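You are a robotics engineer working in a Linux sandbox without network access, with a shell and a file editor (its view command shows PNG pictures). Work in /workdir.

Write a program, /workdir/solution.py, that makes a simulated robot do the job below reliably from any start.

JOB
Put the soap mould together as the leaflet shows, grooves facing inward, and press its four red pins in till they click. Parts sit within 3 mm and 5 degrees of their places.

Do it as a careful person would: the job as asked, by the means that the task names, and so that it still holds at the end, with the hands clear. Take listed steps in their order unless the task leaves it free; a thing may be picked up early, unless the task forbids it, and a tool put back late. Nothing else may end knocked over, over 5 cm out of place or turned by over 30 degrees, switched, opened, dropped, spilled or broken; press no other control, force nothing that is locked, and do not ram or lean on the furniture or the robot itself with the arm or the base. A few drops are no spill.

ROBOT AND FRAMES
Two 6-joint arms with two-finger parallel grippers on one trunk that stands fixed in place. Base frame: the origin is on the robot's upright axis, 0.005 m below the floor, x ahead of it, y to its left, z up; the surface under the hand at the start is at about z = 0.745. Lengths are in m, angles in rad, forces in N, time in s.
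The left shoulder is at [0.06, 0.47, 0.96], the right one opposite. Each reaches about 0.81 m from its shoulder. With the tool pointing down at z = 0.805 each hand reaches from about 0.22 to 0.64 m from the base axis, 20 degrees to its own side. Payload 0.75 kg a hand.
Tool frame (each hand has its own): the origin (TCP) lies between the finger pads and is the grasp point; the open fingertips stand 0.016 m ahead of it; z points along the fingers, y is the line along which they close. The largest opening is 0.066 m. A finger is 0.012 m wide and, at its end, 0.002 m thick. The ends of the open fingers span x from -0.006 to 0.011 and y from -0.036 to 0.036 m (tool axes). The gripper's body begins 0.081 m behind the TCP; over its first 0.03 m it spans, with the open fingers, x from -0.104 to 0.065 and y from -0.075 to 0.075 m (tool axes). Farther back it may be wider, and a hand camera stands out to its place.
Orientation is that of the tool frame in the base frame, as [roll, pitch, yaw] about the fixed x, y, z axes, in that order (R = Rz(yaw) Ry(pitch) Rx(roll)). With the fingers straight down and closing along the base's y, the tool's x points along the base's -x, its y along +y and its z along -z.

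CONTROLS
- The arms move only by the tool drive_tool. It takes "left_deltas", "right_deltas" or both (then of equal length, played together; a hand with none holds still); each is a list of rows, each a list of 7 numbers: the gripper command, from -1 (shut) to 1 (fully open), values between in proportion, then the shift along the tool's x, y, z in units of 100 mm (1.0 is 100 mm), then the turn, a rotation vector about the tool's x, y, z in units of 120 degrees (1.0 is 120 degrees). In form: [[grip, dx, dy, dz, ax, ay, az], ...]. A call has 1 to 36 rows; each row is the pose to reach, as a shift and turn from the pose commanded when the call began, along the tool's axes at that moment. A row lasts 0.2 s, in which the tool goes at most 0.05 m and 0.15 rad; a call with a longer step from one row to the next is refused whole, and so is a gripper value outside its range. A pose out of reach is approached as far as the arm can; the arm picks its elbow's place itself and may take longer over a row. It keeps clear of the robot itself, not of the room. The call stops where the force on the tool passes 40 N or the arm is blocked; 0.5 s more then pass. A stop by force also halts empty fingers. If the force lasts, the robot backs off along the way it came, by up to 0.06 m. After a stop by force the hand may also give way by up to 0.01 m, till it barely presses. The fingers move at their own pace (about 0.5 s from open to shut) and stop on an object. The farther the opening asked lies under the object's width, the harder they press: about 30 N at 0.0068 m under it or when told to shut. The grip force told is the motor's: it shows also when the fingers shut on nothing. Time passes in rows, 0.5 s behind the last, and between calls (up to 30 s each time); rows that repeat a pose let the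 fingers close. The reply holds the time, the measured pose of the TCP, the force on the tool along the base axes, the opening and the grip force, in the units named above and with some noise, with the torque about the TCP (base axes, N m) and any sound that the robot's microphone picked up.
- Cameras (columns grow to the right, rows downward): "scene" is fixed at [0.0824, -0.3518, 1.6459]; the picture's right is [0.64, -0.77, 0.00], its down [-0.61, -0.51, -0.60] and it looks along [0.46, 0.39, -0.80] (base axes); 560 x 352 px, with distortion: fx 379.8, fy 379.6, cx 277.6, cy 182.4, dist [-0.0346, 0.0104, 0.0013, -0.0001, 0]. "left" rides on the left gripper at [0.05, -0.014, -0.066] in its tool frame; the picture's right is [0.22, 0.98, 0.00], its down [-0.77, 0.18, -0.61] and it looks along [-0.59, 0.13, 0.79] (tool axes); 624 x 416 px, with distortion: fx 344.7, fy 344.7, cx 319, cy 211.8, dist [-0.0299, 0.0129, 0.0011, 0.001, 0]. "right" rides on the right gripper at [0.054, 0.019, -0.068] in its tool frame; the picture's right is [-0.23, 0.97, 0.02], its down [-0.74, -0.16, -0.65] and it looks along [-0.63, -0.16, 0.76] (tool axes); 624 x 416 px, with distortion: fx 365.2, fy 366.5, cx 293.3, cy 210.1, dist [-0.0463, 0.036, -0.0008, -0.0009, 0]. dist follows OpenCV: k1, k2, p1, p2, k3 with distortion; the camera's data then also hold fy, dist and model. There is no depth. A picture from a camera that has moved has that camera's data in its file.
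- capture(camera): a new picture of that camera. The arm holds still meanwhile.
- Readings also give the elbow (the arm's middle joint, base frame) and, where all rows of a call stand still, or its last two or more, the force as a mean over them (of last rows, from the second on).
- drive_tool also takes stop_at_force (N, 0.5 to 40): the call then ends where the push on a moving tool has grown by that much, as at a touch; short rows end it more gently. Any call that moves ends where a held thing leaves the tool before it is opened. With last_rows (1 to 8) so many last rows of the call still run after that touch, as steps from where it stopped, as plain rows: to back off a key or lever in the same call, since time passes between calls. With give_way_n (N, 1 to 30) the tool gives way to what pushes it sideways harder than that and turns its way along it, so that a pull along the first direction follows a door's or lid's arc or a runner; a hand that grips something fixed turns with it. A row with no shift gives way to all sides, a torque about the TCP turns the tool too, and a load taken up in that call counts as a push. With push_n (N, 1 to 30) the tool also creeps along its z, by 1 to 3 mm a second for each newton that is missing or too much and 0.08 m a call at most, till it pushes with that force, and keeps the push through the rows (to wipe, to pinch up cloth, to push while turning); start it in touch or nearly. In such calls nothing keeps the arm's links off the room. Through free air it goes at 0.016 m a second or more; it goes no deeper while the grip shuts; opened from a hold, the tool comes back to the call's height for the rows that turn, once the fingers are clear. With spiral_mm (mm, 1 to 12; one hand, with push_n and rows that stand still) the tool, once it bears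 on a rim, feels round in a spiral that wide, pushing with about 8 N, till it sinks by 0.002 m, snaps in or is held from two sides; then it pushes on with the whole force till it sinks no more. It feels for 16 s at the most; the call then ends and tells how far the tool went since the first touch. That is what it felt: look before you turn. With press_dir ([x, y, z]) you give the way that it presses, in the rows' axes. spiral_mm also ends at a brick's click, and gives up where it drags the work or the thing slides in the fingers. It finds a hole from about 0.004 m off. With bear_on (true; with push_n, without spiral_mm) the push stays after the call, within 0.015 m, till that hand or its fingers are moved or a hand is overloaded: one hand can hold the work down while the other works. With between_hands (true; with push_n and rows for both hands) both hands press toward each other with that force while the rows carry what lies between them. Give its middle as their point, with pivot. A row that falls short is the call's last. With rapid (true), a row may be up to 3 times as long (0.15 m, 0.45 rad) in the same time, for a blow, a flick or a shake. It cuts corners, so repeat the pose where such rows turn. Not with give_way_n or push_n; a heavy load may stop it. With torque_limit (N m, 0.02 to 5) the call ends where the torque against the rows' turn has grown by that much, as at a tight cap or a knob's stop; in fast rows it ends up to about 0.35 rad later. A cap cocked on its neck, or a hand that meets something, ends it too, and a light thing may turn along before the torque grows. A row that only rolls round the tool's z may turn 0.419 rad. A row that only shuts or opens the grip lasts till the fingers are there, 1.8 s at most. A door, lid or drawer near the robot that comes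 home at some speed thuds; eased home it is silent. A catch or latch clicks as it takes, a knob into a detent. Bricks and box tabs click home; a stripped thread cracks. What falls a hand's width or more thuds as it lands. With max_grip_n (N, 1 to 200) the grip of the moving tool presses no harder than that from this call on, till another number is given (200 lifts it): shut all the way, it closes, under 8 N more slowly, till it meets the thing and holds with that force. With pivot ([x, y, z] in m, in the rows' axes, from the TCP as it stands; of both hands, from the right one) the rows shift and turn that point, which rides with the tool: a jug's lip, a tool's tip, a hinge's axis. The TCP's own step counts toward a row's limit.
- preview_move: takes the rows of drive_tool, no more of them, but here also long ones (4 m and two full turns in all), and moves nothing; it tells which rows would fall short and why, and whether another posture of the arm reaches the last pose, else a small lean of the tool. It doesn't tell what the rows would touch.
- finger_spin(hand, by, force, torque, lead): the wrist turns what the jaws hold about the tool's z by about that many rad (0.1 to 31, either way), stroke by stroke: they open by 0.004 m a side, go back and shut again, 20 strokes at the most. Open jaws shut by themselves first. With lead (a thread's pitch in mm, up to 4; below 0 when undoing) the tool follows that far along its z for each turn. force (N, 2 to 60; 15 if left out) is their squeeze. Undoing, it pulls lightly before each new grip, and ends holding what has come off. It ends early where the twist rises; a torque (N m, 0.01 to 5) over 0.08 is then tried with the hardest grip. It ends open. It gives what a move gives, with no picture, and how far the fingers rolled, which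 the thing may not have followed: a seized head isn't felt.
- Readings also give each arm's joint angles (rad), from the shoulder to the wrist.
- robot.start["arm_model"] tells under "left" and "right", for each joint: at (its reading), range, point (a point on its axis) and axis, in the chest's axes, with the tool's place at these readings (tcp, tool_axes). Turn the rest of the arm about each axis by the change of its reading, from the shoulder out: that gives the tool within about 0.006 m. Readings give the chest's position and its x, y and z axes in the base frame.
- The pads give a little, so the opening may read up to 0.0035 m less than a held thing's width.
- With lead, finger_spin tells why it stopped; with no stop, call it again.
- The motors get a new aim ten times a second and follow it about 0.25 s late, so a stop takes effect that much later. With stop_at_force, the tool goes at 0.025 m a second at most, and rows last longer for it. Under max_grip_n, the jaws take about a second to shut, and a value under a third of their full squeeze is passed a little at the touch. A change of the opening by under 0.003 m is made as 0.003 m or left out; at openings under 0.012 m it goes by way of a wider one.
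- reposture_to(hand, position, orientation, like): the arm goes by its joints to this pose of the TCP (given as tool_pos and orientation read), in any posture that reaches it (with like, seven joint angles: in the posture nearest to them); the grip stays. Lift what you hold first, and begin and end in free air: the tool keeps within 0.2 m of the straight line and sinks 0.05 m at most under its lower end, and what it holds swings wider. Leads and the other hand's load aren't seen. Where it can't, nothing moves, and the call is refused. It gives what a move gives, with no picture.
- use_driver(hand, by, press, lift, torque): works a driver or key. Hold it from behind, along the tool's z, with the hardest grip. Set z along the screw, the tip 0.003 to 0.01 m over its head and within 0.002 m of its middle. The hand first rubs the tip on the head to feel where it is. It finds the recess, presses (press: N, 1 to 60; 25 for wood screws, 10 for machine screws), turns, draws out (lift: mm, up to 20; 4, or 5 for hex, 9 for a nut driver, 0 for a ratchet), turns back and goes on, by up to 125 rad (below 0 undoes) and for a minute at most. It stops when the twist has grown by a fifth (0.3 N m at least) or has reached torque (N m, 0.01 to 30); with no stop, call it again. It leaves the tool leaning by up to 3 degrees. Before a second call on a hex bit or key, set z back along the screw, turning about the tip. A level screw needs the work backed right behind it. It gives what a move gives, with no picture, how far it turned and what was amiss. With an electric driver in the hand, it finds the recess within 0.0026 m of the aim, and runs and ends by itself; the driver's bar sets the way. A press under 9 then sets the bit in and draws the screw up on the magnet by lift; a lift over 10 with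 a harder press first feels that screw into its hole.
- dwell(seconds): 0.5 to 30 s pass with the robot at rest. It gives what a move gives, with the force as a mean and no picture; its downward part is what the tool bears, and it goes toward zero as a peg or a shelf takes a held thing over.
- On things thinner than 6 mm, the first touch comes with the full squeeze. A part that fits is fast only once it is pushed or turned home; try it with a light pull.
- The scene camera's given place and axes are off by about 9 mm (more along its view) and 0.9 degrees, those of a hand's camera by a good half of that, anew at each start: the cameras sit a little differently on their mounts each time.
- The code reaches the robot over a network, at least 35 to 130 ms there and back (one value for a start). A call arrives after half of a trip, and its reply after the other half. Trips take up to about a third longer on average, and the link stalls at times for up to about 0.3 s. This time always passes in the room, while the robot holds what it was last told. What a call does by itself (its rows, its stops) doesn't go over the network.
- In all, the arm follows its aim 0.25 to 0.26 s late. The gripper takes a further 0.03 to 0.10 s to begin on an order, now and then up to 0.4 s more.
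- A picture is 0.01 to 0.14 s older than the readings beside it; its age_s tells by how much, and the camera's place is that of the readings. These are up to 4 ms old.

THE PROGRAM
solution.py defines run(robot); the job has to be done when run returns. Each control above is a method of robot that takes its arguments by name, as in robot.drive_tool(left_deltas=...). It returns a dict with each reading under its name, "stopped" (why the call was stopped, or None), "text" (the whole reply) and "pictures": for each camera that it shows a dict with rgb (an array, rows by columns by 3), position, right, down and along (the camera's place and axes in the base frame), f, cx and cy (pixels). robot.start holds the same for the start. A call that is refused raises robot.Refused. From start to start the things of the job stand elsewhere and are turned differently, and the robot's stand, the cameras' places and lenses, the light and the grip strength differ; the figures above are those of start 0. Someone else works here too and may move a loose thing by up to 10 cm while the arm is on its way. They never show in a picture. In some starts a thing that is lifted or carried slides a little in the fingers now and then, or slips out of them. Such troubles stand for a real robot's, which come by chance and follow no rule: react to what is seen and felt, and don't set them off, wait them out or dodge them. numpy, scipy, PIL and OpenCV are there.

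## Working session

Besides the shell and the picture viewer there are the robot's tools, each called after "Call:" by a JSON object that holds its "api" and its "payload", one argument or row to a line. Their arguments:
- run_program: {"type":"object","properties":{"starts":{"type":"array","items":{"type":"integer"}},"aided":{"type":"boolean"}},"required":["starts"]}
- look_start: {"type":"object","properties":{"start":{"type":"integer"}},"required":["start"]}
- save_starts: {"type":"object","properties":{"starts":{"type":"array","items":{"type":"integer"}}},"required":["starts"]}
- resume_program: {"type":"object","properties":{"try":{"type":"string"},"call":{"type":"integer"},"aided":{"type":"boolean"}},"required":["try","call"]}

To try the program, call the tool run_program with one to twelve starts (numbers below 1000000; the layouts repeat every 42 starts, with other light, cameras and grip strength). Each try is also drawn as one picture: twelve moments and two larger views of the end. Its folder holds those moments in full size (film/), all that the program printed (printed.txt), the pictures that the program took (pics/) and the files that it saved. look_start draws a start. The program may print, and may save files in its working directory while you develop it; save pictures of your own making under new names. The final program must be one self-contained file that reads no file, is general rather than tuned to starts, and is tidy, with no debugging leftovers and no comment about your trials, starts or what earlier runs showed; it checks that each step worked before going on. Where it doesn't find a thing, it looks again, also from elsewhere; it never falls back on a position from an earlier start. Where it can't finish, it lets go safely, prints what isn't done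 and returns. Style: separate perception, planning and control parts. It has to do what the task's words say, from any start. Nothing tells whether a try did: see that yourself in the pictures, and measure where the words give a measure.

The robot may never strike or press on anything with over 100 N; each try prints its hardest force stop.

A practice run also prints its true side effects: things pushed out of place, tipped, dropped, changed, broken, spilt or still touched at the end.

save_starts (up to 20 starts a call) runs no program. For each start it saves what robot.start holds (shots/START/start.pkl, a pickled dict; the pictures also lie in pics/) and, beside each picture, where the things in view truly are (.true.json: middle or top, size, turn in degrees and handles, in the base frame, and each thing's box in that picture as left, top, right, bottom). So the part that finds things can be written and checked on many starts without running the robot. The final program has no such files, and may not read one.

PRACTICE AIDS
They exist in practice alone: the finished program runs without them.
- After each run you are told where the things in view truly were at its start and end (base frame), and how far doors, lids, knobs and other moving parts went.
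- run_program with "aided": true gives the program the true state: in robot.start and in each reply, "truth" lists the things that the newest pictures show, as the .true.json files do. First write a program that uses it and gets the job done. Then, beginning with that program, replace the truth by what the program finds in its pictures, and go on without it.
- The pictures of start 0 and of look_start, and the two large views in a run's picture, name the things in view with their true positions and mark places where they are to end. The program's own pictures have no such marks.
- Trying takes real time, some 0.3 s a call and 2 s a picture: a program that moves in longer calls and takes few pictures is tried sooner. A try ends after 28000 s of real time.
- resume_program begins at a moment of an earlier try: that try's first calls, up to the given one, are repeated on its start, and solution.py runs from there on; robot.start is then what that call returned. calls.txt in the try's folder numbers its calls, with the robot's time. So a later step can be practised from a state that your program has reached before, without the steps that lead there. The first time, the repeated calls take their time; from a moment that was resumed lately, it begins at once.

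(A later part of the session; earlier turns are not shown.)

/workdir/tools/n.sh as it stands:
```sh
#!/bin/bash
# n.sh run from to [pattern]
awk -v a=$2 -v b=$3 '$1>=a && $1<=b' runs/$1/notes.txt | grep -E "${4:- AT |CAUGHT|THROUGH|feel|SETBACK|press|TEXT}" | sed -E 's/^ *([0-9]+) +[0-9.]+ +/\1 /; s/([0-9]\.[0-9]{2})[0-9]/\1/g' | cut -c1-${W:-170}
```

Call:
{"api": "run_program", "payload": {
  "starts": [290,293,294,296,297,298],
  "aided": true
}}

```text
start 290: the program ran to its end; ended at 1741 s after 1204 calls; force stops 0; side effects: none; picture: runs/053_start290/film.png
truly, at the start (base frame, m): long mould wall middle [0.467, 0.332, 0.756], turned 8.0 degrees; short mould wall middle [0.39, 0.424, 0.756], turned 14.0 degrees; long mould wall middle [0.403, 0.38, 0.756], turned 6.0 degrees; short mould wall middle [0.341, 0.463, 0.756], turned -176.0 degrees; long divider middle [0.413, -0.084, 0.762], turned 176.0 degrees; long divider middle [0.412, -0.111, 0.762], turned 176.0 degrees; short divider middle [0.41, -0.139, 0.762], turned 176.0 degrees; short divider middle [0.408, -0.167, 0.762], turned 176.0 degrees; short divider middle [0.406, -0.195, 0.762], turned 176.0 degrees; short divider middle [0.404, -0.222, 0.762], turned 176.0 degrees; locking pin middle [0.281, 0.314, 0.742], turned 123.0 degrees; locking pin middle [0.263, -0.07, 0.742], turned 135.0 degrees; locking pin middle [0.266, -0.146, 0.742], turned -11.0 degrees; mould base middle [0.397, 0.124, 0.746], turned -87.0 degrees; divider holder middle [0.409, -0.153, 0.744], turned -94.0 degrees; pin block middle [0.243, 0.115, 0.751], turned -85.0 degrees
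truly, at the end (base frame, m): long mould wall middle [0.318, 0.119, 0.772], turned -87.0 degrees; short mould wall middle [0.404, 0.014, 0.772], turned 3.0 degrees; long mould wall middle [0.477, 0.127, 0.772], turned 93.0 degrees; short mould wall middle [0.393, 0.234, 0.772], turned -177.0 degrees; long divider middle [0.423, 0.125, 0.775], turned 93.0 degrees; long divider middle [0.374, 0.122, 0.775], turned -87.0 degrees; short divider middle [0.402, 0.061, 0.775], turned -177.0 degrees; short divider middle [0.4, 0.103, 0.775], turned 3.0 degrees; short divider middle [0.398, 0.144, 0.775], turned 3.0 degrees; short divider middle [0.395, 0.186, 0.775], turned 3.0 degrees; locking pin middle [0.472, 0.238, 0.776], turned -143.0 degrees; locking pin middle [0.312, 0.23, 0.777], turned -91.0 degrees; locking pin middle [0.483, 0.018, 0.777], turned -105.0 degrees; locking pin middle [0.324, 0.01, 0.777], turned 159.0 degrees; divider holder middle [0.41, -0.158, 0.744], turned -91.0 degrees; mould base middle [0.398, 0.124, 0.746], turned -87.0 degrees
Setback: a long wall has left its place.
Setback: the long divider has slid too far in the fingers.
Setback: the short divider has slid too far in the fingers.
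The mould is put together and its pins are pressed home.

start 293: the program ran to its end; ended at 2330 s after 1487 calls; force stops 0; side effects: none; picture: runs/053_start293/film.png
truly, at the start (base frame, m): long mould wall middle [0.455, 0.397, 0.761], turned 30.0 degrees; short mould wall middle [0.503, 0.263, 0.761], turned 10.0 degrees; long mould wall middle [0.469, 0.217, 0.761], turned 13.0 degrees; short mould wall middle [0.491, 0.311, 0.761], turned 7.0 degrees; long divider middle [0.474, -0.286, 0.767], turned -145.0 degrees; long divider middle [0.491, -0.31, 0.767], turned -145.0 degrees; short divider middle [0.507, -0.333, 0.767], turned -145.0 degrees; short divider middle [0.523, -0.357, 0.767], turned -145.0 degrees; short divider middle [0.54, -0.38, 0.767], turned -145.0 degrees; short divider middle [0.556, -0.404, 0.767], turned -145.0 degrees; locking pin middle [0.271, 0.252, 0.747], turned -166.0 degrees; locking pin middle [0.346, -0.249, 0.747], turned -141.0 degrees; locking pin middle [0.357, 0.154, 0.747], turned 82.0 degrees; locking pin middle [0.331, -0.334, 0.747], turned -80.0 degrees; pin block middle [0.292, -0.036, 0.756], turned -86.0 degrees; mould base middle [0.457, -0.025, 0.751], turned -86.0 degrees
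truly, at the end (base frame, m): long mould wall middle [0.664, 0.013, 0.778], turned 83.0 degrees; short mould wall middle [0.597, 0.136, 0.778], turned 173.0 degrees; long mould wall middle [0.5, 0.033, 0.778], turned -97.0 degrees; short mould wall middle [0.567, -0.09, 0.778], turned -7.0 degrees; long divider middle [0.608, 0.019, 0.78], turned 83.0 degrees; long divider middle [0.557, 0.026, 0.78], turned -97.0 degrees; short divider middle [0.586, 0.044, 0.78], turned 173.0 degrees; short divider middle [0.574, -0.041, 0.78], turned -7.0 degrees; short divider middle [0.539, -0.38, 0.767], turned -145.0 degrees; short divider middle [0.591, 0.087, 0.78], turned -7.0 degrees; locking pin middle [0.678, 0.125, 0.782], turned 72.0 degrees; locking pin middle [0.648, -0.1, 0.782], turned 146.0 degrees; locking pin middle [0.515, 0.147, 0.782], turned 48.0 degrees; locking pin middle [0.485, -0.079, 0.782], turned 164.0 degrees; divider holder middle [0.515, -0.345, 0.749], turned -55.0 degrees
Setback: the pin slipped out of the right hand.
Setback: the left arm finds no free way.
Setback: the long divider cannot be made out in the left hand.
Setback: the long divider cannot be made out in the left hand.
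Setback: the long divider cannot be made out in the left hand.
Setback: the long divider cannot be made out in the left hand.
Setback: the mould is not where it was.
Setback: the mould is not to be found.
Setback: the short divider has slid too far in the fingers.
Setback: there is no way to put in a short divider.
Setback: there is no way to put in a short divider.
Setback: there is no way to put in a short divider.
Setback: there is no way to put in a short divider.
Setback: there is no way to put in a short divider.
Setback: there is no way to put in a short divider.
Setback: there is no way to put in a short divider.
Setback: there is no way to put in a short divider.
Setback: there is no way to put in a short divider.
Setback: there is no way to put in a short divider.
Not done: 1 of the short dividers are not in place.

start 294: the program ran to its end; ended at 2155 s after 1207 calls; force stops 0; side effects: none; picture: runs/053_start294/film.png
truly, at the start (base frame, m): long mould wall middle [0.535, 0.209, 0.766], turned 4.0 degrees; short mould wall middle [0.574, 0.333, 0.766], turned -30.0 degrees; long mould wall middle [0.544, 0.25, 0.766], turned 1.0 degrees; short mould wall middle [0.667, 0.45, 0.766], turned -165.0 degrees; long divider middle [0.552, -0.195, 0.772], turned 165.0 degrees; long divider middle [0.544, -0.223, 0.772], turned 165.0 degrees; short divider middle [0.536, -0.251, 0.772], turned 165.0 degrees; short divider middle [0.529, -0.278, 0.772], turned 165.0 degrees; short divider middle [0.521, -0.306, 0.772], turned 165.0 degrees; short divider middle [0.514, -0.334, 0.772], turned 165.0 degrees; locking pin middle [0.361, 0.232, 0.752], turned -144.0 degrees; locking pin middle [0.392, -0.185, 0.752], turned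 157.0 degrees; locking pin middle [0.387, -0.024, 0.752], turned 135.0 degrees; locking pin middle [0.393, -0.276, 0.752], turned -155.0 degrees; pin block middle [0.356, 0.028, 0.761], turned -96.0 degrees; mould base middle [0.535, 0.008, 0.756], turned -92.0 degrees
truly, at the end (base frame, m): long mould wall middle [0.69, 0.083, 0.783], turned 120.0 degrees; short mould wall middle [0.675, -0.058, 0.783], turned 30.0 degrees; long mould wall middle [0.547, 0.001, 0.783], turned -60.0 degrees; short mould wall middle [0.561, 0.141, 0.783], turned -150.0 degrees; long divider middle [0.524, -0.213, 0.772], turned 167.0 degrees; long divider middle [0.536, -0.244, 0.772], turned 167.0 degrees; short divider middle [0.522, -0.27, 0.772], turned 168.0 degrees; short divider middle [0.517, -0.298, 0.772], turned 168.0 degrees; short divider middle [0.511, -0.326, 0.772], turned 168.0 degrees; short divider middle [0.505, -0.354, 0.772], turned 168.0 degrees; locking pin middle [0.634, 0.182, 0.788], turned 108.0 degrees; locking pin middle [0.392, -0.185, 0.752], turned 157.0 degrees; locking pin middle [0.49, 0.1, 0.788], turned -94.0 degrees; locking pin middle [0.604, -0.098, 0.788], turned 177.0 degrees; divider holder middle [0.52, -0.284, 0.755], turned -103.0 degrees
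Setback: the long wall slipped out of the left hand.
Setback: the long wall does not sit in its place.
Setback: the long wall slipped out of the right hand.
Setback: the long wall slipped out of the left hand.
Setback: the short wall slipped out of the left hand.
Setback: the short wall slipped out of the left hand.
Setback: the mould is not where it was.
Setback: the short wall has slid too far in the fingers.
Setback: the right hand met something.
Setback: there is no way to put in a pin.
Setback: there is no way to put in a pin.
Setback: there is no way to put in a pin.
Setback: there is no way to put in a pin.
Setback: there is no way to put in a pin.
Setback: there is no way to put in a pin.
Setback: there is no way to put in a pin.
Setback: there is no way to put in a pin.
Setback: there is no way to put in a pin.
Setback: there is no way to put in a pin.
Not done: 1 of the pins are not in place.
Not done: 2 of the long dividers are not in place.
Not done: 4 of the short dividers are not in place.

start 296: the program ran to its end; ended at 1710 s after 1210 calls; force stops 0; side effects: none; picture: runs/053_start296/film.png
truly, at the start (base frame, m): long mould wall middle [0.409, 0.272, 0.768], turned 8.0 degrees; short mould wall middle [0.324, 0.483, 0.768], turned -148.0 degrees; long mould wall middle [0.416, 0.333, 0.768], turned -1.0 degrees; short mould wall middle [0.246, 0.247, 0.768], turned -80.0 degrees; long divider middle [0.591, -0.102, 0.775], turned 1.0 degrees; long divider middle [0.591, -0.131, 0.775], turned -179.0 degrees; short divider middle [0.592, -0.161, 0.775], turned -179.0 degrees; short divider middle [0.593, -0.19, 0.775], turned -179.0 degrees; short divider middle [0.593, -0.219, 0.775], turned -180.0 degrees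; short divider middle [0.594, -0.249, 0.775], turned -179.0 degrees; locking pin middle [0.376, -0.151, 0.754], turned -87.0 degrees; locking pin middle [0.245, 0.094, 0.754], turned -140.0 degrees; locking pin middle [0.412, -0.169, 0.754], turned 76.0 degrees; locking pin middle [0.383, 0.238, 0.754], turned 74.0 degrees; pin block middle [0.299, 0.044, 0.764], turned -76.0 degrees; mould base middle [0.459, 0.083, 0.758], turned -76.0 degrees
truly, at the end (base frame, m): long mould wall middle [0.542, 0.103, 0.786], turned 104.0 degrees; short mould wall middle [0.488, -0.03, 0.786], turned 14.0 degrees; long mould wall middle [0.378, 0.062, 0.786], turned -76.0 degrees; short mould wall middle [0.432, 0.196, 0.786], turned -166.0 degrees; long divider middle [0.485, 0.089, 0.789], turned 104.0 degrees; long divider middle [0.435, 0.077, 0.789], turned -76.0 degrees; short divider middle [0.455, 0.104, 0.789], turned 14.0 degrees; short divider middle [0.476, 0.019, 0.789], turned -166.0 degrees; short divider middle [0.465, 0.062, 0.789], turned -166.0 degrees; short divider middle [0.445, 0.147, 0.789], turned 14.0 degrees; locking pin middle [0.569, -0.01, 0.79], turned -131.0 degrees; locking pin middle [0.513, 0.217, 0.791], turned -162.0 degrees; locking pin middle [0.35, 0.176, 0.791], turned -132.0 degrees
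Setback: the pin is not where it was.
Setback: the short divider has slid too far in the fingers.
Setback: the short divider has slid too far in the fingers.
The mould is put together and its pins are pressed home.

start 297: the program ran to its end; ended at 1683 s after 869 calls; force stops 0; side effects: none; picture: runs/053_start297/film.png
truly, at the start (base frame, m): long mould wall middle [0.557, 0.395, 0.766], turned 19.0 degrees; short mould wall middle [0.417, 0.311, 0.766], turned 14.0 degrees; long mould wall middle [0.521, 0.269, 0.766], turned 9.0 degrees; short mould wall middle [0.487, 0.466, 0.766], turned 6.0 degrees; long divider middle [0.563, -0.203, 0.772], turned -166.0 degrees; long divider middle [0.57, -0.231, 0.772], turned -166.0 degrees; short divider middle [0.577, -0.259, 0.772], turned -166.0 degrees; short divider middle [0.584, -0.287, 0.772], turned -166.0 degrees; short divider middle [0.591, -0.316, 0.772], turned -166.0 degrees; short divider middle [0.598, -0.344, 0.772], turned -166.0 degrees; locking pin middle [0.356, 0.192, 0.752], turned 93.0 degrees; locking pin middle [0.387, 0.224, 0.752], turned 53.0 degrees; locking pin middle [0.407, -0.258, 0.752], turned -147.0 degrees; locking pin middle [0.405, -0.089, 0.752], turned 94.0 degrees; pin block middle [0.363, -0.016, 0.761], turned -80.0 degrees; mould base middle [0.537, 0.009, 0.756], turned -72.0 degrees
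truly, at the end (base frame, m): long mould wall middle [0.458, -0.017, 0.783], turned -72.0 degrees; short mould wall middle [0.572, -0.101, 0.783], turned 18.0 degrees; long mould wall middle [0.616, 0.034, 0.783], turned 108.0 degrees; short mould wall middle [0.502, 0.119, 0.783], turned -162.0 degrees; long divider middle [0.564, -0.203, 0.772], turned -166.0 degrees; long divider middle [0.58, -0.229, 0.772], turned -167.0 degrees; short divider middle [0.577, -0.259, 0.772], turned -166.0 degrees; short divider middle [0.584, -0.287, 0.772], turned -166.0 degrees; short divider middle [0.591, -0.316, 0.772], turned -166.0 degrees; short divider middle [0.598, -0.344, 0.772], turned -166.0 degrees; locking pin middle [0.582, 0.144, 0.789], turned 120.0 degrees; locking pin middle [0.423, 0.093, 0.788], turned 81.0 degrees; locking pin middle [0.493, -0.127, 0.788], turned 161.0 degrees; locking pin middle [0.442, -0.088, 0.752], turned -168.0 degrees; divider holder middle [0.581, -0.273, 0.754], turned -76.0 degrees
Setback: the long wall has slid too far in the fingers.
Setback: the pin is not where it was.
Setback: the right hand met something.
Setback: there is no way to put in a pin.
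Setback: there is no way to put in a pin.
Setback: there is no way to put in a pin.
Setback: there is no way to put in a pin.
Setback: there is no way to put in a pin.
Setback: there is no way to put in a pin.
Setback: there is no way to put in a pin.
Setback: there is no way to put in a pin.
Setback: there is no way to put in a pin.
Setback: there is no way to put in a pin.
Not done: 1 of the pins are not in place.
Not done: 2 of the long dividers are not in place.
Not done: 4 of the short dividers are not in place.

start 298: the program ran to its end; ended at 1624 s after 1154 calls; force stops 0; side effects: none; picture: runs/053_start298/film.png
truly, at the start (base frame, m): long mould wall middle [0.487, 0.187, 0.764], turned -14.0 degrees; short mould wall middle [0.556, 0.275, 0.764], turned -16.0 degrees; long mould wall middle [0.536, 0.244, 0.764], turned 165.0 degrees; short mould wall middle [0.526, 0.41, 0.764], turned 106.0 degrees; long divider middle [0.522, -0.264, 0.77], turned 2.0 degrees; long divider middle [0.523, -0.292, 0.77], turned -178.0 degrees; short divider middle [0.524, -0.32, 0.77], turned -178.0 degrees; short divider middle [0.525, -0.348, 0.77], turned -178.0 degrees; short divider middle [0.526, -0.376, 0.77], turned -178.0 degrees; short divider middle [0.527, -0.405, 0.77], turned -178.0 degrees; locking pin middle [0.378, 0.099, 0.751], turned -159.0 degrees; locking pin middle [0.319, -0.062, 0.751], turned 4.0 degrees; locking pin middle [0.301, -0.146, 0.751], turned -149.0 degrees; locking pin middle [0.348, -0.224, 0.751], turned -66.0 degrees; divider holder middle [0.525, -0.334, 0.753], turned -88.0 degrees; pin block middle [0.329, 0.031, 0.759], turned -94.0 degrees
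truly, at the end (base frame, m): long mould wall middle [0.421, -0.005, 0.781], turned -99.0 degrees; short mould wall middle [0.484, -0.128, 0.781], turned -9.0 degrees; long mould wall middle [0.581, -0.029, 0.781], turned 81.0 degrees; short mould wall middle [0.518, 0.094, 0.781], turned 171.0 degrees; long divider middle [0.526, -0.021, 0.783], turned 81.0 degrees; long divider middle [0.477, -0.014, 0.783], turned -99.0 degrees; short divider middle [0.498, -0.038, 0.783], turned 171.0 degrees; short divider middle [0.492, -0.08, 0.783], turned -9.0 degrees; short divider middle [0.511, 0.046, 0.783], turned 171.0 degrees; short divider middle [0.505, 0.003, 0.783], turned 171.0 degrees; locking pin middle [0.597, 0.082, 0.785], turned 102.0 degrees; locking pin middle [0.437, 0.106, 0.786], turned 95.0 degrees; locking pin middle [0.404, -0.115, 0.786], turned -162.0 degrees; locking pin middle [0.564, -0.14, 0.786], turned -111.0 degrees; divider holder middle [0.524, -0.335, 0.753], turned -88.0 degrees; pin block middle [0.324, 0.067, 0.759], turned -99.0 degrees
Setback: the long divider does not sit in its place.
Setback: the long divider cannot be made out in the left hand.
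Setback: the long divider has slid too far in the fingers.
Setback: the short divider cannot be made out in the left hand.
Setback: the short divider has slid too far in the fingers.
Setback: the short divider has slid too far in the fingers.
Setback: the short divider does not sit in its place.
The mould is put together and its pins are pressed home.
```

```bash
cd /workdir && for s in 297 294 293; do echo == $s; W=170 tools/n.sh 053_start$s 0 99999 "SETBACK|TEXT|ROUTE" | awk '!/no way/ || c++<1' | tail -42; done
```

```text
== 297
80 ROUTE 8.8 long wall pick L x0 z21 t15u at [521.4 272.3]
100 TEXT INJECT long wall -0.92 x-56 z21 t-0u
100 ROUTE 6.9 long wall hand over R x70 z21 t41u
105 SETBACK the long wall has slid too far in the fingers
110 ROUTE 8.1 long wall hand over R x70 z21 t41u
122 ROUTE 0.5 long wall fit L 0
151 ROUTE 0.7 long wall pick L x-28 z21 t-15d at [557.1 397.7]
159 ROUTE 0.3 long wall fit L 1
197 ROUTE 0.1 short wall pick L x0 z21 t15u at [486.7 467.8]
206 ROUTE 0.0 short wall fit L 1
255 ROUTE 5.6 short wall pick L x28 z21 t35u at [418.5 312.6]
263 ROUTE 4.8 short wall hand over L x-28 z21 t-27u
275 ROUTE 0.1 short wall fit R 0
336 ROUTE 0.3 pin pick L h58 a48u at [357.2 193.3]
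347 ROUTE 0.4 pin fit L 0
399 TEXT None ['heard: snap']
402 ROUTE 1.2 pin pick R h59 a60d at [407.2 -87.0]
404 SETBACK the pin is not where it was
430 ROUTE 1.7 pin pick L h59 a60d at [388.1 226.9]
442 ROUTE 0.5 pin fit L 2
492 TEXT None ['heard: snap']
495 ROUTE 1.9 pin pick R h59 a60d at [410.3 -255.7]
501 SETBACK the right hand met something
539 ROUTE 4.0 pin pick R h59 a60d at [409.8 -254.9]
549 ROUTE 0.6 pin fit R 3
606 TEXT None ['heard: snap']
609 SETBACK there is no way to put in a pin
== 294
174 SETBACK the long wall does not sit in its place
204 ROUTE 17.0 long wall pick R x-84 z21 t-41d at [613.9 -0.0]
212 TEXT stopped in row 7 (right hand): the held thing left the tool; the commanded pose is now the measured one ['stopped in row 7 (right hand): the held thing left the 
212 SETBACK the long wall slipped out of the right hand
242 ROUTE 20.0 long wall pick R x-84 z21 t-35u at [620.4 -4.1]
253 ROUTE 5.9 long wall fit R 0
287 ROUTE 6.1 long wall pick L x0 z21 t-90d flat at [540.4 231.3]
297 TEXT stopped in row 7 (left hand): the held thing left the tool; the commanded pose is now the measured one ['stopped in row 7 (left hand): the held thing left the to
297 SETBACK the long wall slipped out of the left hand
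327 ROUTE 7.7 long wall pick L x0 z21 t-63d flat at [537.4 235.8]
336 ROUTE 5.8 long wall hand over L x56 z21 t27d
347 ROUTE 0.1 long wall fit R 1
376 ROUTE 1.4 short wall pick L x0 z21 t15u at [569.7 329.6]
384 TEXT stopped in row 6 (left hand): the held thing left the tool; the commanded pose is now the measured one ['stopped in row 6 (left hand): the held thing left the to
384 SETBACK the short wall slipped out of the left hand
414 ROUTE 1.7 short wall pick L x-14 z21 t15u at [571.7 329.5]
424 TEXT stopped in row 7 (left hand): the held thing left the tool; the commanded pose is now the measured one ['stopped in row 7 (left hand): the held thing left the to
424 SETBACK the short wall slipped out of the left hand
478 ROUTE 0.4 short wall pick L x14 z21 t15d at [662.5 446.2]
500 TEXT INJECT short wall -0.70 x-56 z21 t-0u
500 ROUTE 0.5 short wall fit R 0
506 SETBACK the mould is not where it was
510 ROUTE 8.0 short wall hand over R x14 z28 t41u
515 SETBACK the short wall has slid too far in the fingers
519 ROUTE 9.9 short wall hand over R x14 z21 t27d
533 ROUTE 0.9 short wall fit L 1
586 ROUTE 9.9 short wall pick L x35 z21 t-63d flat at [549.6 321.1]
595 ROUTE 8.7 short wall hand over L x-28 z28 t-41d
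607 ROUTE 2.3 short wall fit R 0
680 ROUTE 0.6 pin pick L h58 a48u at [355.2 229.3]
693 ROUTE 0.5 pin fit L 0
751 TEXT None ['heard: snap']
754 ROUTE 1.4 pin pick R h59 a60d at [384.8 -279.5]
760 TEXT stopped in row 4 (right hand): the force on the tool changed by as much as was asked; the commanded pose now lies on the row's line, as far along as the tool got
760 SETBACK the right hand met something
800 ROUTE 2.6 pin pick R h59 a60u at [380.6 -27.7]
816 ROUTE 1.3 pin fit R 2
874 TEXT None ['heard: snap']
877 ROUTE 1.8 pin pick R h58 a54d at [384.9 -279.8]
885 ROUTE 0.5 pin fit R 3
932 TEXT None ['heard: snap']
935 SETBACK there is no way to put in a pin
== 293
439 ROUTE 0.4 pin fit L 0
514 TEXT None ['heard: snap']
517 ROUTE 2.2 pin pick R h58 a60u at [328.9 -338.2]
526 TEXT stopped in row 11 (right hand): the held thing left the tool; the commanded pose is now the measured one ['stopped in row 11 (right hand): the held thing left th
526 SETBACK the pin slipped out of the right hand
556 ROUTE 0.8 pin pick R h57 a40d at [431.9 -283.8]
567 ROUTE 0.4 pin fit R 3
614 TEXT None ['heard: snap']
617 ROUTE 1.1 long divider pick R x42 z16 t15u at [473.1 -292.2]
625 ROUTE 0.2 long divider fit R 0
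708 ROUTE 0.4 long divider pick R x0 z16 t15u at [489.4 -315.8]
729 TEXT INJECT long divider 0.95 x-56 z16 t-15d
729 ROUTE 0.0 long divider fit L 1
729 SETBACK the left arm finds no free way
733 ROUTE 2.0 long divider fit L 1
737 SETBACK the long divider cannot be made out in the left hand
741 ROUTE 8.0 long divider fit L 1
745 SETBACK the long divider cannot be made out in the left hand
749 ROUTE 19.8 long divider hand over L x70 z23 t27u
755 SETBACK the long divider cannot be made out in the left hand
760 ROUTE 47.6 long divider hand over L x56 z16 t35u
767 SETBACK the long divider cannot be made out in the left hand
771 ROUTE 65.4 long divider put down L [459.9 479.9 768.4]
782 ROUTE 1.2 long divider pick L x0 z16 t41u at [460.0 420.0]
795 ROUTE 0.3 long divider fit L 1
799 SETBACK the mould is not where it was
805 SETBACK the mould is not to be found
809 ROUTE 14.7 long divider hand over L x-42 z16 t-35d
821 ROUTE 5.8 long divider fit R 1
875 ROUTE 6.8 short divider pick R x28 z16 t15u at [521.3 -363.2]
898 TEXT INJECT short divider 1.51 x-56 z16 t-0d
898 ROUTE 11.2 short divider hand over L x0 z18 t90d flat
902 SETBACK the short divider has slid too far in the fingers
906 ROUTE 15.4 short divider hand over L x42 z23 t27d
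917 ROUTE 6.6 short divider fit R 3
982 ROUTE 6.6 short divider pick R x-28 z16 t-15u at [553.3 -410.7]
990 ROUTE 6.0 short divider hand over R x42 z23 t27d
1002 ROUTE 0.1 short divider fit L 0
1060 ROUTE 9.6 short divider pick R x28 z16 t15u at [505.3 -339.3]
1069 ROUTE 9.0 short divider hand over R x-42 z23 t-27d
1081 ROUTE 3.0 short divider fit L 1
1215 SETBACK there is no way to put in a short divider
```

View /workdir/runs/053_start297/film.png

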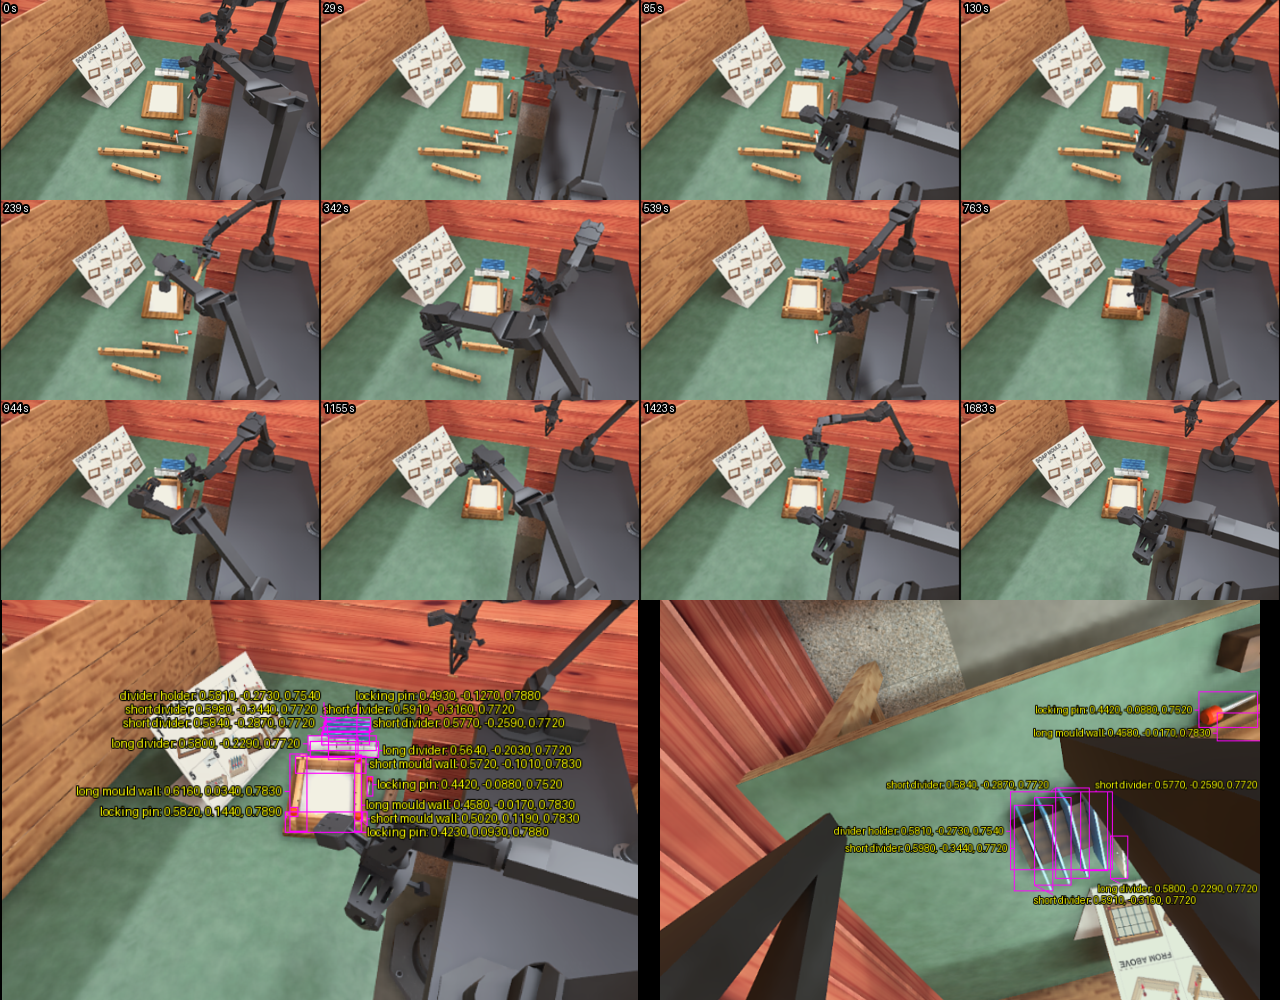

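```bash
cd /workdir && sed -n 1,215p src/h_routes.py
```

```text
# ==================================================================================================
# Planning: grasps, and the route of a part from the table to its seat
# ==================================================================================================

HOVER = 0.06  # how far over a grasp or a seat the straight moves begin
STAND_OFF = 0.006  # how far from a part a push begins
SAFE_INSET = 0.15  # how far inside the table's edge a part is safe from falling off
HAND_OVER_COST, PUT_DOWN_COST = 4.0, 4.5
LEANS = np.array([0, 4, 7, 10, 13]) * DEG  # a long wall let go at such a lean settles upright
SHAFT_HOLDS = 32, 22  # where a pin may be taken by its shaft, in mm from its point
FINGER_LEVELS = np.array([16, 12, 8, 4, 0, -5, -10, -16, -23, -32, -42, -52]) * MM


@dataclass
class Grasps:
    """Ways to hold a part: the TCP's poses in the part's frame, the widths gripped, and costs."""
    poses: np.ndarray
    widths: np.ndarray
    costs: np.ndarray

    def __getitem__(self, index):
        return Grasps(self.poses[index], self.widths[index], self.costs[index])


def bar_grasps(part):
    """Grasps over any long edge or face of a wall or divider, tilted along its length."""
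    size_x, size_y, size_z = part.size
    places = span({"long wall": 0.098, "short wall": 0.07}.get(part.kind, size_x / 2 - 0.014), 0.014)
    tilts = -41, -35, -27, -15, 0, 15, 27, 35, 41
    across = grid(places, tilts, (0, 180), [0], (0.021, 0.014), [size_y], [size_z])
    below = grid(span(0.04, 0.04), (-50, -25, 0, 25, 50), (0, 180), [180], [0.015], [size_y], [size_z])
    flat = grid(span(1, 0.5) * places[0], (-20, 0, 20), (0, 180), (-90, 90), [min(size_y, 0.011)],
                [size_z], [size_y])
    place, tilt, flip, roll, depth, width, height = np.vstack([across, below, flat]).T
    poses = (shift(place, 0, size_z / 2) @ turn("x", roll * DEG) @ shift(z=height / 2 - depth)
             @ turn("y", np.pi + tilt * DEG) @ turn("z", flip * DEG) @ shift(z=-FINGERTIP))
    costs = (place / (0.055 if "wall" in part.kind else 0.06)) ** 2 + (tilt / 50) ** 2 + 0.7 * (depth < 0.02)
    if part.kind == "long wall":  # held near an end, it may swing down by its own weight
        costs += (np.maximum(np.abs(place) - np.where(depth < 0.02, 0.056, 0.07), 0) / 0.01) ** 2
    return Grasps(poses, width, costs)


def pin_grasps(part):
    """Grasps on the head, which serve to set the pin, and on the shaft, which serve to pass it on."""
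    heights = np.array([HEAD_MIDDLE, *SHAFT_HOLDS]) * MM * part.scale
    height, tilt, flip, roll = grid(heights, (0, 25, 40, 48, 54, 60, 72, 85, 100, 115, 130), (0, 180),
                                    (0, 90, 180, 270)).T
    head = height == heights[0]
    poses = (shift(z=height) @ turn("z", roll * DEG) @ turn("y", np.pi + tilt * DEG) @ turn("z", flip * DEG)
             @ shift(z=np.where(head, 0.005, 0.0035) - FINGERTIP))
    end_on = poses[:, 2, :3] @ unit(np.array([0.05, 0, -0.075])) > 0.98  # to the hand's own camera
    return Grasps(poses, 2 * np.where(head, HEAD_RADIUS, PIN_RADIUS) * MM * part.scale, ~head + 0.6 * end_on)


def grasps_of(part):
    return pin_grasps(part) if part.kind == "pin" else bar_grasps(part)


def usable_grasps(arm, part):
    grasps = grasps_of(part)
    return grasps[arm.clears(part, grasps.poses)]


def grasp_of(arm):
    """The grasp by which an arm holds its load."""
    return Grasps(inverse(arm.hold)[None], np.array([arm.opening + 0.002]), np.zeros(1))


def shortage(value, enough, least):
    """A cost that grows to 1 as a value falls from enough to the least that will do."""
    return np.where(value < least, np.inf, (np.maximum(enough - value, 0) / (enough - least)) ** 2)


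def reach_costs(arm, tools, margin):
    """Costs of the postures for these tool poses and for hovering over them."""
    costs = [shortage(joint_margin(arm.solve(shift(z=z) @ tools)), 0.35, margin) for z in (0, HOVER + 0.03)]
    return 1.5 * np.maximum(*costs)


def stretch_costs(arm, tools):
    """Costs of fine work at these tool poses: the straighter the arm, the less sure its moves."""
    return 28 * shortage(arm.solve(shift(z=0.03) @ tools)[..., 2], 1.1, 0.33)


def body_costs(bench, arm, tools, least, ignore=()):
    """Costs of coming near the things with the hand's body, or near where the robot guards its own."""
    joints, hand, body = arm.solve(tools), arm.hand_balls(0.02), slice(2 * len(FINGER_BALLS), None)
    centres, radii = arm.balls(joints)
    to_things = bench.clearance(centres[:, body], radii[body], ignore)
    to_platform = box_distance(apply(arm.reported(joints), hand[:, :3]), *PLATFORM) - hand[:, 3]
    return shortage(np.minimum(to_things, to_platform.min(1) + 0.006), 0.022, least)


def lowest_tip(tools, openings):
    """The height of the lowest corner of the fingertips."""
    _, half_width, _, thickness = FINGER[0]
    up = tools[..., 2, :]
    return (up[..., 3] + FINGERTIP * up[..., 2] - half_width * np.abs(up[..., 0])
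            - (openings / 2 + thickness) * np.abs(up[..., 1]))


def finger_room(bench, tools, openings, ignore, levels=FINGER_LEVELS):
    """How far the fingers stay from the things near them as they come straight down to these poses."""
    edges = finger_points(0, levels)
    skin, room = np.concatenate([edges, edges * [0.3, 1, 1]], 1).reshape(-1, 3), np.empty(len(tools))
    outward = np.outer(np.repeat([0.5, -0.5], len(skin) // 2), [0, 1, 0])
    for some in batches(len(tools), 100):
        points = apply(tools[some], skin + openings[some, None, None] * outward)
        points = np.concatenate([points + [0, 0, z] for z in (0, 0.008, 0.02, 0.035)], 1)
        room[some] = bench.clearance(points, 0, ignore, table=False)
    return room


def pick_variants(part):
    """The poses, from where a part rests, into which the closing fingers may turn it; and their costs."""
    if part.kind == "pin":
        swivels, leans = np.vstack([grid([0], sorted(span(42, 7), key=abs)),
                                    grid((-20, 20, -35, 35), (0, -12, 12))]).T * DEG
        pivot = inverse(part.pose) @ shift(*apply(part.pose, [0, 0, np.mean(SHAFT_HOLDS) * MM]))
        rolls = turn("z", np.arctan2(part.pose[2, 1], part.pose[2, 0]) + leans)
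        return pivot @ turn("z", swivels) @ inverse(pivot) @ rolls, 4 * np.abs(leans) + 15 * np.abs(swivels)
    leans = np.array([0, -8, 8, -15, 15, -22, 22] if "wall" in part.kind else [0, -4, 4, -8, 8]) * DEG
    pivot = shift(z=part.size[2] / 2) @ shift(*0.008 * part.pose[2, :3])
    return pivot @ turn("x", leans) @ inverse(pivot), 2 * (leans != 0) + (leans / (8 * DEG)) ** 2


def pick_openings(bench, part, tools, widths):
    """For each grasp, the opening that best clears the part and its neighbours, and a cost."""
    margins, costs = np.array([0.007, 0.005, 0.0035, 0.0025]), []
    if part.kind == "pin":  # only its shaft swivels surely
        skew = np.abs(tools[:, :3, 1] @ part.pose[:3, 2])
        barred, widths, give = (skew > 0.1) & (widths > 0.01), widths + 0.026 * skew, 0.003
    else:
        barred, widths, give = False, widths + 0.012 * np.abs(tools[:, 2, 1]), 0.009
    lying = part.pose[2, 2] < 0.9  # so perhaps beside what doesn't give way
    caution = (16 if lying else 6) * (1 + bench.setbacks / 2)
    for margin in margins:
        tips = finger_room(bench, tools, widths + 2 * margin, [part], FINGER_LEVELS[:1])
        flanks = finger_room(bench, tools, widths + 2 * margin, [part])
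        costs.append(3 * shortage(margin, 0.007, 0.002) + 4 * shortage(tips, 0.006, 0)
                     + caution * shortage(flanks, 0.004, -give))
    return widths + 2 * margins[np.argmin(costs, 0)], np.where(barred, np.inf, np.min(costs, 0))


def pick_costs(bench, arm, part, grasps):
    """Costs (variants x grasps) of picking a part up; a variant is tried only where it may be better."""
    variants, extras = pick_variants(part)
    table = np.full((len(variants), len(grasps.poses)), np.inf)
    for k, (variant, extra) in enumerate(zip(variants, extras)):
        tools = part.pose @ variant @ grasps.poses
        costs = extra + reach_costs(arm, tools, 0.1) + shortage(-np.abs(tools[:, 2, 1]), -0.1, -0.75)
        costs += 3 * shortage(lowest_tip(tools, grasps.widths + 0.008) - bench.table, 0.001, -0.0045)
        if (left := costs < table.min(0)).any():
            costs[left] += body_costs(bench, arm, tools[left], 0.005)
        if (left := costs < table.min(0)).any():
            table[k, left] = costs[left] + pick_openings(bench, part, tools[left], grasps.widths[left])[1]
    return table


def plan_inward(bench, arm):
    """The shift, first up and then level, by which a hand takes its load away from the table's edge."""
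    ways = grid(span(0.14, 0.02), span(0.14, 0.02), (0.03, 0.05, HOVER + 0.01))
    tools = shift(*ways.T[:2, None] * np.c_[0:1:9j], ways[:, 2]) @ arm.tool()
    postures = arm.solve(tools)
    balls = arm.balls(postures, loaded=True)
    free = (bench.clearance(*balls, table=False) > 0.01) & (joint_margin(postures) > 0.08)
    free &= gap_between(balls, bench.other(arm).balls()) > ELBOW_ROOM
    free &= bench.base.distance(arm.load.middle + ways * [1, 1, 0]) > 0
    insets = np.minimum(bench.insets(arm.load, tools[-1] @ arm.hold), SAFE_INSET)
    gains = free.all(0) * (insets - insets[len(ways) // 2])
    return ways[np.argmax(gains - 0.2 * length(ways[:, :2]) - ways[:, 2])]


def seat_variants(part):
    """The poses, from its seat, in which a part may be let go; and their costs."""
    if part.kind == "long wall":
        edge = shift(y=part.size[1] / 2)
        off_liner = shift(y=-(0.1 + LINER[2] * np.tan(LEANS)) * MM)
        return off_liner @ edge @ turn("x", -LEANS) @ inverse(edge), (LEANS > 0) + (LEANS / (8 * DEG)) ** 2
    steps = {"short wall": 1, "pin": 24}.get(part.kind, 2)
    return turn("z", np.arange(steps) * 2 * np.pi / steps), np.zeros(steps)


def place_costs(bench, arm, part, index, grasps, margin=0.1):
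    """Costs (variants x grasps) of setting a part into a seat."""
    variants, extra = seat_variants(part)
    gone = [part] + [stray for stray in bench.strays if stray.kind == part.kind]
    proud = shift(z=0.006 * (part.kind == "pin"))
    tools = ((proud @ bench.seat_pose(part.kind, index) @ variants)[:, None] @ grasps.poses).reshape(-1, 4, 4)
    costs = np.where(tools[:, 2, 2] < -0.35, np.repeat(extra, len(grasps.poses)) + 1 + tools[:, 2, 2], np.inf)
    if (left := np.isfinite(costs)).any():
        costs[left] += reach_costs(arm, tools[left], margin) + stretch_costs(arm, tools[left])
    if (left := np.isfinite(costs)).any():
        costs[left] += body_costs(bench, arm, tools[left], 0.06 * margin, gone)
    if (left := np.isfinite(costs)).any():
        openings = np.tile(grasps.widths, len(variants))[left] + 0.012
        costs[left] += shortage(finger_room(bench, tools[left], openings, gone), 0.008, 0.035 * margin)
    return costs.reshape(len(variants), -1)


def plan_press(bench, pin):
    """The arm, and its pose, with the edge of its shut fingertips on a pin's head."""
    azimuth, tilt, flip = grid(np.arange(0, 360, 15), np.arange(8, 62, 4), (0, 180)).T * DEG
    tools = (shift(*pin.top) @ turn("z", azimuth) @ turn("y", np.pi - tilt)
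             @ shift(-FINGER[0, 1], 0, -FINGERTIP) @ turn("z", flip))
    home = shift(z=-bench.misses(pin)[0, 2]) @ tools
    costs = np.array([reach_costs(arm, tools, 0.08) + body_costs(bench, arm, home, 0.004, [pin])
                      + 2 * tilt ** 2 + bench.whim(len(tools)) for arm in bench.arms])
    if not np.isfinite(costs.min()):
        raise Setback("no hand reaches the pin's head")
    hand, k = np.unravel_index(costs.argmin(), costs.shape)
    return bench.arms[hand], tools[k]


def touching_poses(bench, part, spot, way, opening):
```

```bash
cd /workdir && cat src/b_robot.py; cat dev/load.py; ls runs/053_start297 | grep ck_ | tail -22 | tr '\n' ' '
```

```text
# ==================================================================================================
# Models: the arms and hands
# ==================================================================================================

SHOULDER = {"left": (0.06, 0.47, 0.96), "right": (0.06, -0.47, 0.96)}
UPPER_ARM, ELBOW_CRANK, FOREARM, WRIST_TO_TCP = 0.30585, 0.19595, 0.3, 0.1998
JOINT_LOW = np.array([-1.9, -1.0, 0.48, -2.4, 0.28, -2.97])  # well off the ends and singularities
JOINT_HIGH = np.array([1.9, 1.2, 2.6, 2.4, 2.12, 2.97])
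REST = np.array([0, -0.4, 2.15, 0, 1.3, 0])  # a posture out of the way
PLATFORM = np.array([[-1, -1, 0], [0.175, 1, 0.82]])  # kept free round the robot's body
POST_RADIUS = 0.08  # likewise round the post under each shoulder
FINGERTIP = 0.016  # ahead of the TCP
FULL_OPENING, EMPTY_OPENING = 0.066, 0.0009

# Expected size of the errors that calibration finds: joint zeros, shoulder mount, camera mount.
ERROR_SPREAD = np.array([0.012] * 3 + [0.035] * 3 + [0.005, 0.005, 0.002, 0.004, 0.004]
                        + [0.005] * 3 + [0.005] * 3)

# Cross-sections of a finger: z, half width, inner face, outer face (from the edge of the opening).
FINGER = np.array([[16, 6, 0, 2.2], [0, 12, 1.2, 7.5], [-20, 20, 2.8, 14], [-42, 29, 4.5, 21],
                   [-55, 28, 5.5, 25], [-62, 20, 5.5, 25], [-73, 20, 5.5, 25]]) * MM
FINGER_BALLS = np.array([[0, 2, 10, 8], [0, 4, -1, 12], [0, 7, -15, 17], [-10, 11, -34, 18],
                         [10, 11, -34, 18], [0, 14, -58, 26]]) * MM
# Balls (x, y, z, radius) round the gripper's rail, its motor, the wrist and the spare camera.
HAND_BALLS = np.array(
    [[x, y, -85, 19] for x in (-14, 12) for y in (-62, -37, -12, 12, 37, 62)]
    + [[-14, 0, -116, 32], [0, 0, -155, 42], [0, 0, -200, 40], [-55, 0, -125, 18]]
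    + [[x, y, z, 17] for x, z in ((-103, -112), (-82, -121)) for y in (-11, 11)]) * MM


def link_frames(joints):
    """The frames of the six joints and of the TCP, from the shoulder."""
    q = np.moveaxis(np.asarray(joints), -1, 0)
    steps = (turn("z", q[0]), turn("y", q[1] + ELBOW_CRANK),
             shift(z=UPPER_ARM) @ turn("y", q[2] - ELBOW_CRANK), shift(z=FOREARM) @ turn("z", q[3]),
             turn("y", q[4]), turn("z", q[5]), shift(z=WRIST_TO_TCP))
    return list(itertools.accumulate(steps, np.matmul))


def solve_joints(tcp):
    """Elbow-up joint angles for TCP poses from the shoulder; the arm is straight where too short."""
    wrist = tcp[..., :3, 3] - WRIST_TO_TCP * tcp[..., :3, 2]
    x, y, z = np.moveaxis(wrist, -1, 0)
    cosine = (x * x + y * y + z * z - UPPER_ARM ** 2 - FOREARM ** 2) / (2 * UPPER_ARM * FOREARM)
    waist, bend = np.arctan2(y, x), np.arccos(np.clip(cosine, -1, 1))
    lean = (np.arctan2(np.hypot(x, y), z)
            - np.arctan2(FOREARM * np.sin(bend), UPPER_ARM + FOREARM * np.cos(bend)))
    rest = turn("y", -lean - bend) @ turn("z", -waist) @ tcp
    return np.stack([waist, lean - ELBOW_CRANK, bend + ELBOW_CRANK,
                     np.arctan2(rest[..., 1, 2], rest[..., 0, 2]),
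                     np.arccos(np.clip(rest[..., 2, 2], -1, 1)),
                     np.arctan2(rest[..., 2, 1], -rest[..., 2, 0])], -1)


def joint_margin(joints):
    """How far the tightest joint lies inside its working range."""
    return np.minimum(joints - JOINT_LOW, JOINT_HIGH - joints).min(-1)


def finger_points(opening, heights):
    """Points on the edges of the two fingers (2 x n x 3) at these heights along the tool's z."""
    half, inner, outer = (np.interp(-heights, -FINGER[:, 0], FINGER[:, k]) for k in (1, 2, 3))
    points = np.concatenate([np.c_[x, y + opening / 2, heights]
                             for x in (-half, half) for y in (inner, outer)])
    return np.array([points, points * [1, -1, 1]])


class Arm:
    """What is known of one arm: its calibration and its present posture."""

    def __init__(self, side, eye, picture):
        self.side, self.nominal_eye = side, eye
        self.picture = picture  # any one from its camera, for the lens's data
        self.tint = 0.0  # how much redder than usual the mat looks in that camera
        self.joints = np.zeros(6)
        self.opening = FULL_OPENING
        self.load, self.hold = None, np.eye(4)  # the part in the hand, and its pose from the TCP
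        self.failures = 0  # setbacks with the present grasp
        self.lookout = np.zeros(3)  # from where its camera last watched the other hand
        self.set_errors(np.zeros(len(ERROR_SPREAD)))

    @property
    def rest(self):
        """The posture out of the way, turned a little inward."""
        return REST - [0.15 * np.sign(SHOULDER[self.side][1]), 0, 0, 0, 0, 0]

    def set_errors(self, errors):
        self.errors = errors
        self.mount = nudge(shift(*SHOULDER[self.side]), np.r_[errors[6:11], 0])
        self.eye = nudge(self.nominal_eye, errors[11:])

    def tool(self, joints=None):
        """Where the TCP truly is at these joint readings."""
        joints = self.joints if joints is None else joints
        return self.mount @ link_frames(joints + self.errors[:6])[-1]

    def reported(self, joints):
        """Where the robot itself takes the TCP to be."""
        return shift(*SHOULDER[self.side]) @ link_frames(joints)[-1]

    def camera(self, joints=None):
        return self.tool(joints) @ self.eye

    def solve(self, tool):
        return solve_joints(inverse(self.mount) @ tool) - self.errors[:6]

    def jacobian(self, point):
        """The twist (6 x 6, about a point) that each joint gives in the present posture."""
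        links = self.mount @ np.array(link_frames(self.joints + self.errors[:6])[:6])
        axes = links[range(6), :3, [2, 1, 1, 2, 1, 2]]
        return np.c_[np.cross(axes, point - links[:, :3, 3]), axes].T

    def hand_balls(self, opening):
        """Balls (x, y, z, radius) round the hand, in the tool's frame; the fingers' come first."""
        fingers = FINGER_BALLS + [0, opening / 2, 0, 0]
        camera = np.r_[apply(self.eye, [0, 0, -0.012]), 0.016]
        return np.vstack([fingers, fingers * [1, -1, 1, 1], camera, HAND_BALLS])

    def clears(self, part, grasps):
        """For which grasps, given in the part's frame, the hand's body stays off the part."""
        body = self.hand_balls(0)[2 * len(FINGER_BALLS):]
        return (part.distance(apply(part.pose @ grasps, body[:, :3])) - body[:, 3]).min(1) > 0.004

    def balls(self, joints=None, opening=None, loaded=False):
        """Centres and radii of coarse balls round the whole arm, in one posture or in many."""
        joints = self.joints if joints is None else joints
        hand = self.hand_balls(self.opening if opening is None else opening)
        if loaded and self.load:
            load = self.load.balls()
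            hand = np.r_[hand, np.c_[apply(self.hold, load[:, :3]), load[:, 3]]]
        links = link_frames(joints + self.errors[:6])
        forearm = np.outer(np.linspace(0, 0.85 * FOREARM, 7), [0, 0, 1])
        centres = np.concatenate([apply(self.mount @ links[-1], hand[:, :3]),
                                  apply(self.mount @ links[2], forearm)], -2)
        return centres, np.r_[hand[:, 3], [0.045] * len(forearm)]
import sys,pickle,glob,time,os;sys.path[:0]=['/workdir/dev','/workdir/tools']
from mont import mont
for _f in sorted(glob.glob('/workdir/src/[a-z]_*.py')):exec(compile(open(_f).read(),_f,'exec'))
np.set_printoptions(linewidth=200,suppress=True,precision=2)
import harness
from harness import note,draw,checkpoint,keep,undump,dump,records
harness.G=globals()
NAMES={'long mould wall':'long wall','short mould wall':'short wall','long divider':'long divider','short divider':'short divider','locking pin':'pin','pin block':'block','divider holder':'holder','mould base':'base','soap mould leaflet':'leaflet'}
SHAPES["guard"]=Shape().add_solid((1000,200,260),"white")
def truth_of(d,upto=1e9):
    T={}
    for c,n,kw,r in records(d):
        if c>upto:break
        for t in r.get('truth') or []:
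            if not any(k[0]==t['name'] and length(np.subtract(k[1],t['centre']))<.004 for k in T):T[(t['name'],tuple(t['centre']))]=t
    return list(T.values())
def true_parts(d,base):
    T=truth_of(d);b=[t for t in T if t['name']=='mould base'][0]
    f=lambda t:shift(*t['centre'][:2],t['foot_top_z'][0])@turn('z',t['yaw']*DEG)
    M=base.pose@inverse(f(b));out=[]
    for t in T:
        p=Part(NAMES[t['name']],M@f(t),base.scale);p.t=t;p.c=apply(M,t['centre']);out.append(p)
    return out
def surveys():
    for f in sorted(glob.glob('/workdir/runs/0*_*/ck_*survey.pkl')):
        j=undump(f)
        if len(j.cal)>10:yield os.path.dirname(f),j
class Friction:pass
Part.checked=False
def plan_pic(j,views,area=None,step=0.001,parts=None):
    b=j.bench;area=WORKSPACE if area is None else area
    top=TopView(b.table+0.015,step,area);im=np.uint8(top.blend(views,lambda v:v.rgb.astype(np.float32)))[:,:,::-1].copy()
    for p in parts or b.parts:
        for box in (p.shape.boxes if p.kind=='pin' else [(p.shape.low,p.shape.high)]):
            c=apply(p.pose,grid(*zip(*box))*p.scale)[:,:2]
            cv2.polylines(im,[cv2.convexHull(np.int32((c-area[0])/step))],True,(255,0,255))
    return np.ascontiguousarray(im.swapaxes(0,1)[::-1,::-1])
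Bench.setbacks=0;Bench.dice=np.random.default_rng(0)
def quiet():globals()['note']=lambda *a:0
Bench.fence=np.array([0.2,-0.98,0]),0.62
Arm.failures=0
Bench.homes={}
Part.pushes=[]
Arm.tint=0
Part.askew=False
Arm.lookout=np.zeros(3)
ck_0553_over.pkl ck_0581_step6.pkl ck_0609_setback.pkl ck_0609_step7.pkl ck_0635_setback.pkl ck_0635_step7.pkl ck_0661_setback.pkl ck_0661_step7.pkl ck_0687_setback.pkl ck_0687_step7.pkl ck_0737_setback.pkl ck_0737_step7.pkl ck_0763_setback.pkl ck_0763_step7.pkl ck_0789_setback.pkl ck_0789_step7.pkl ck_0815_setback.pkl ck_0815_step7.pkl ck_0841_setback.pkl ck_0841_step7.pkl ck_0867_setback.pkl ck_0867_step7.pkl 
```

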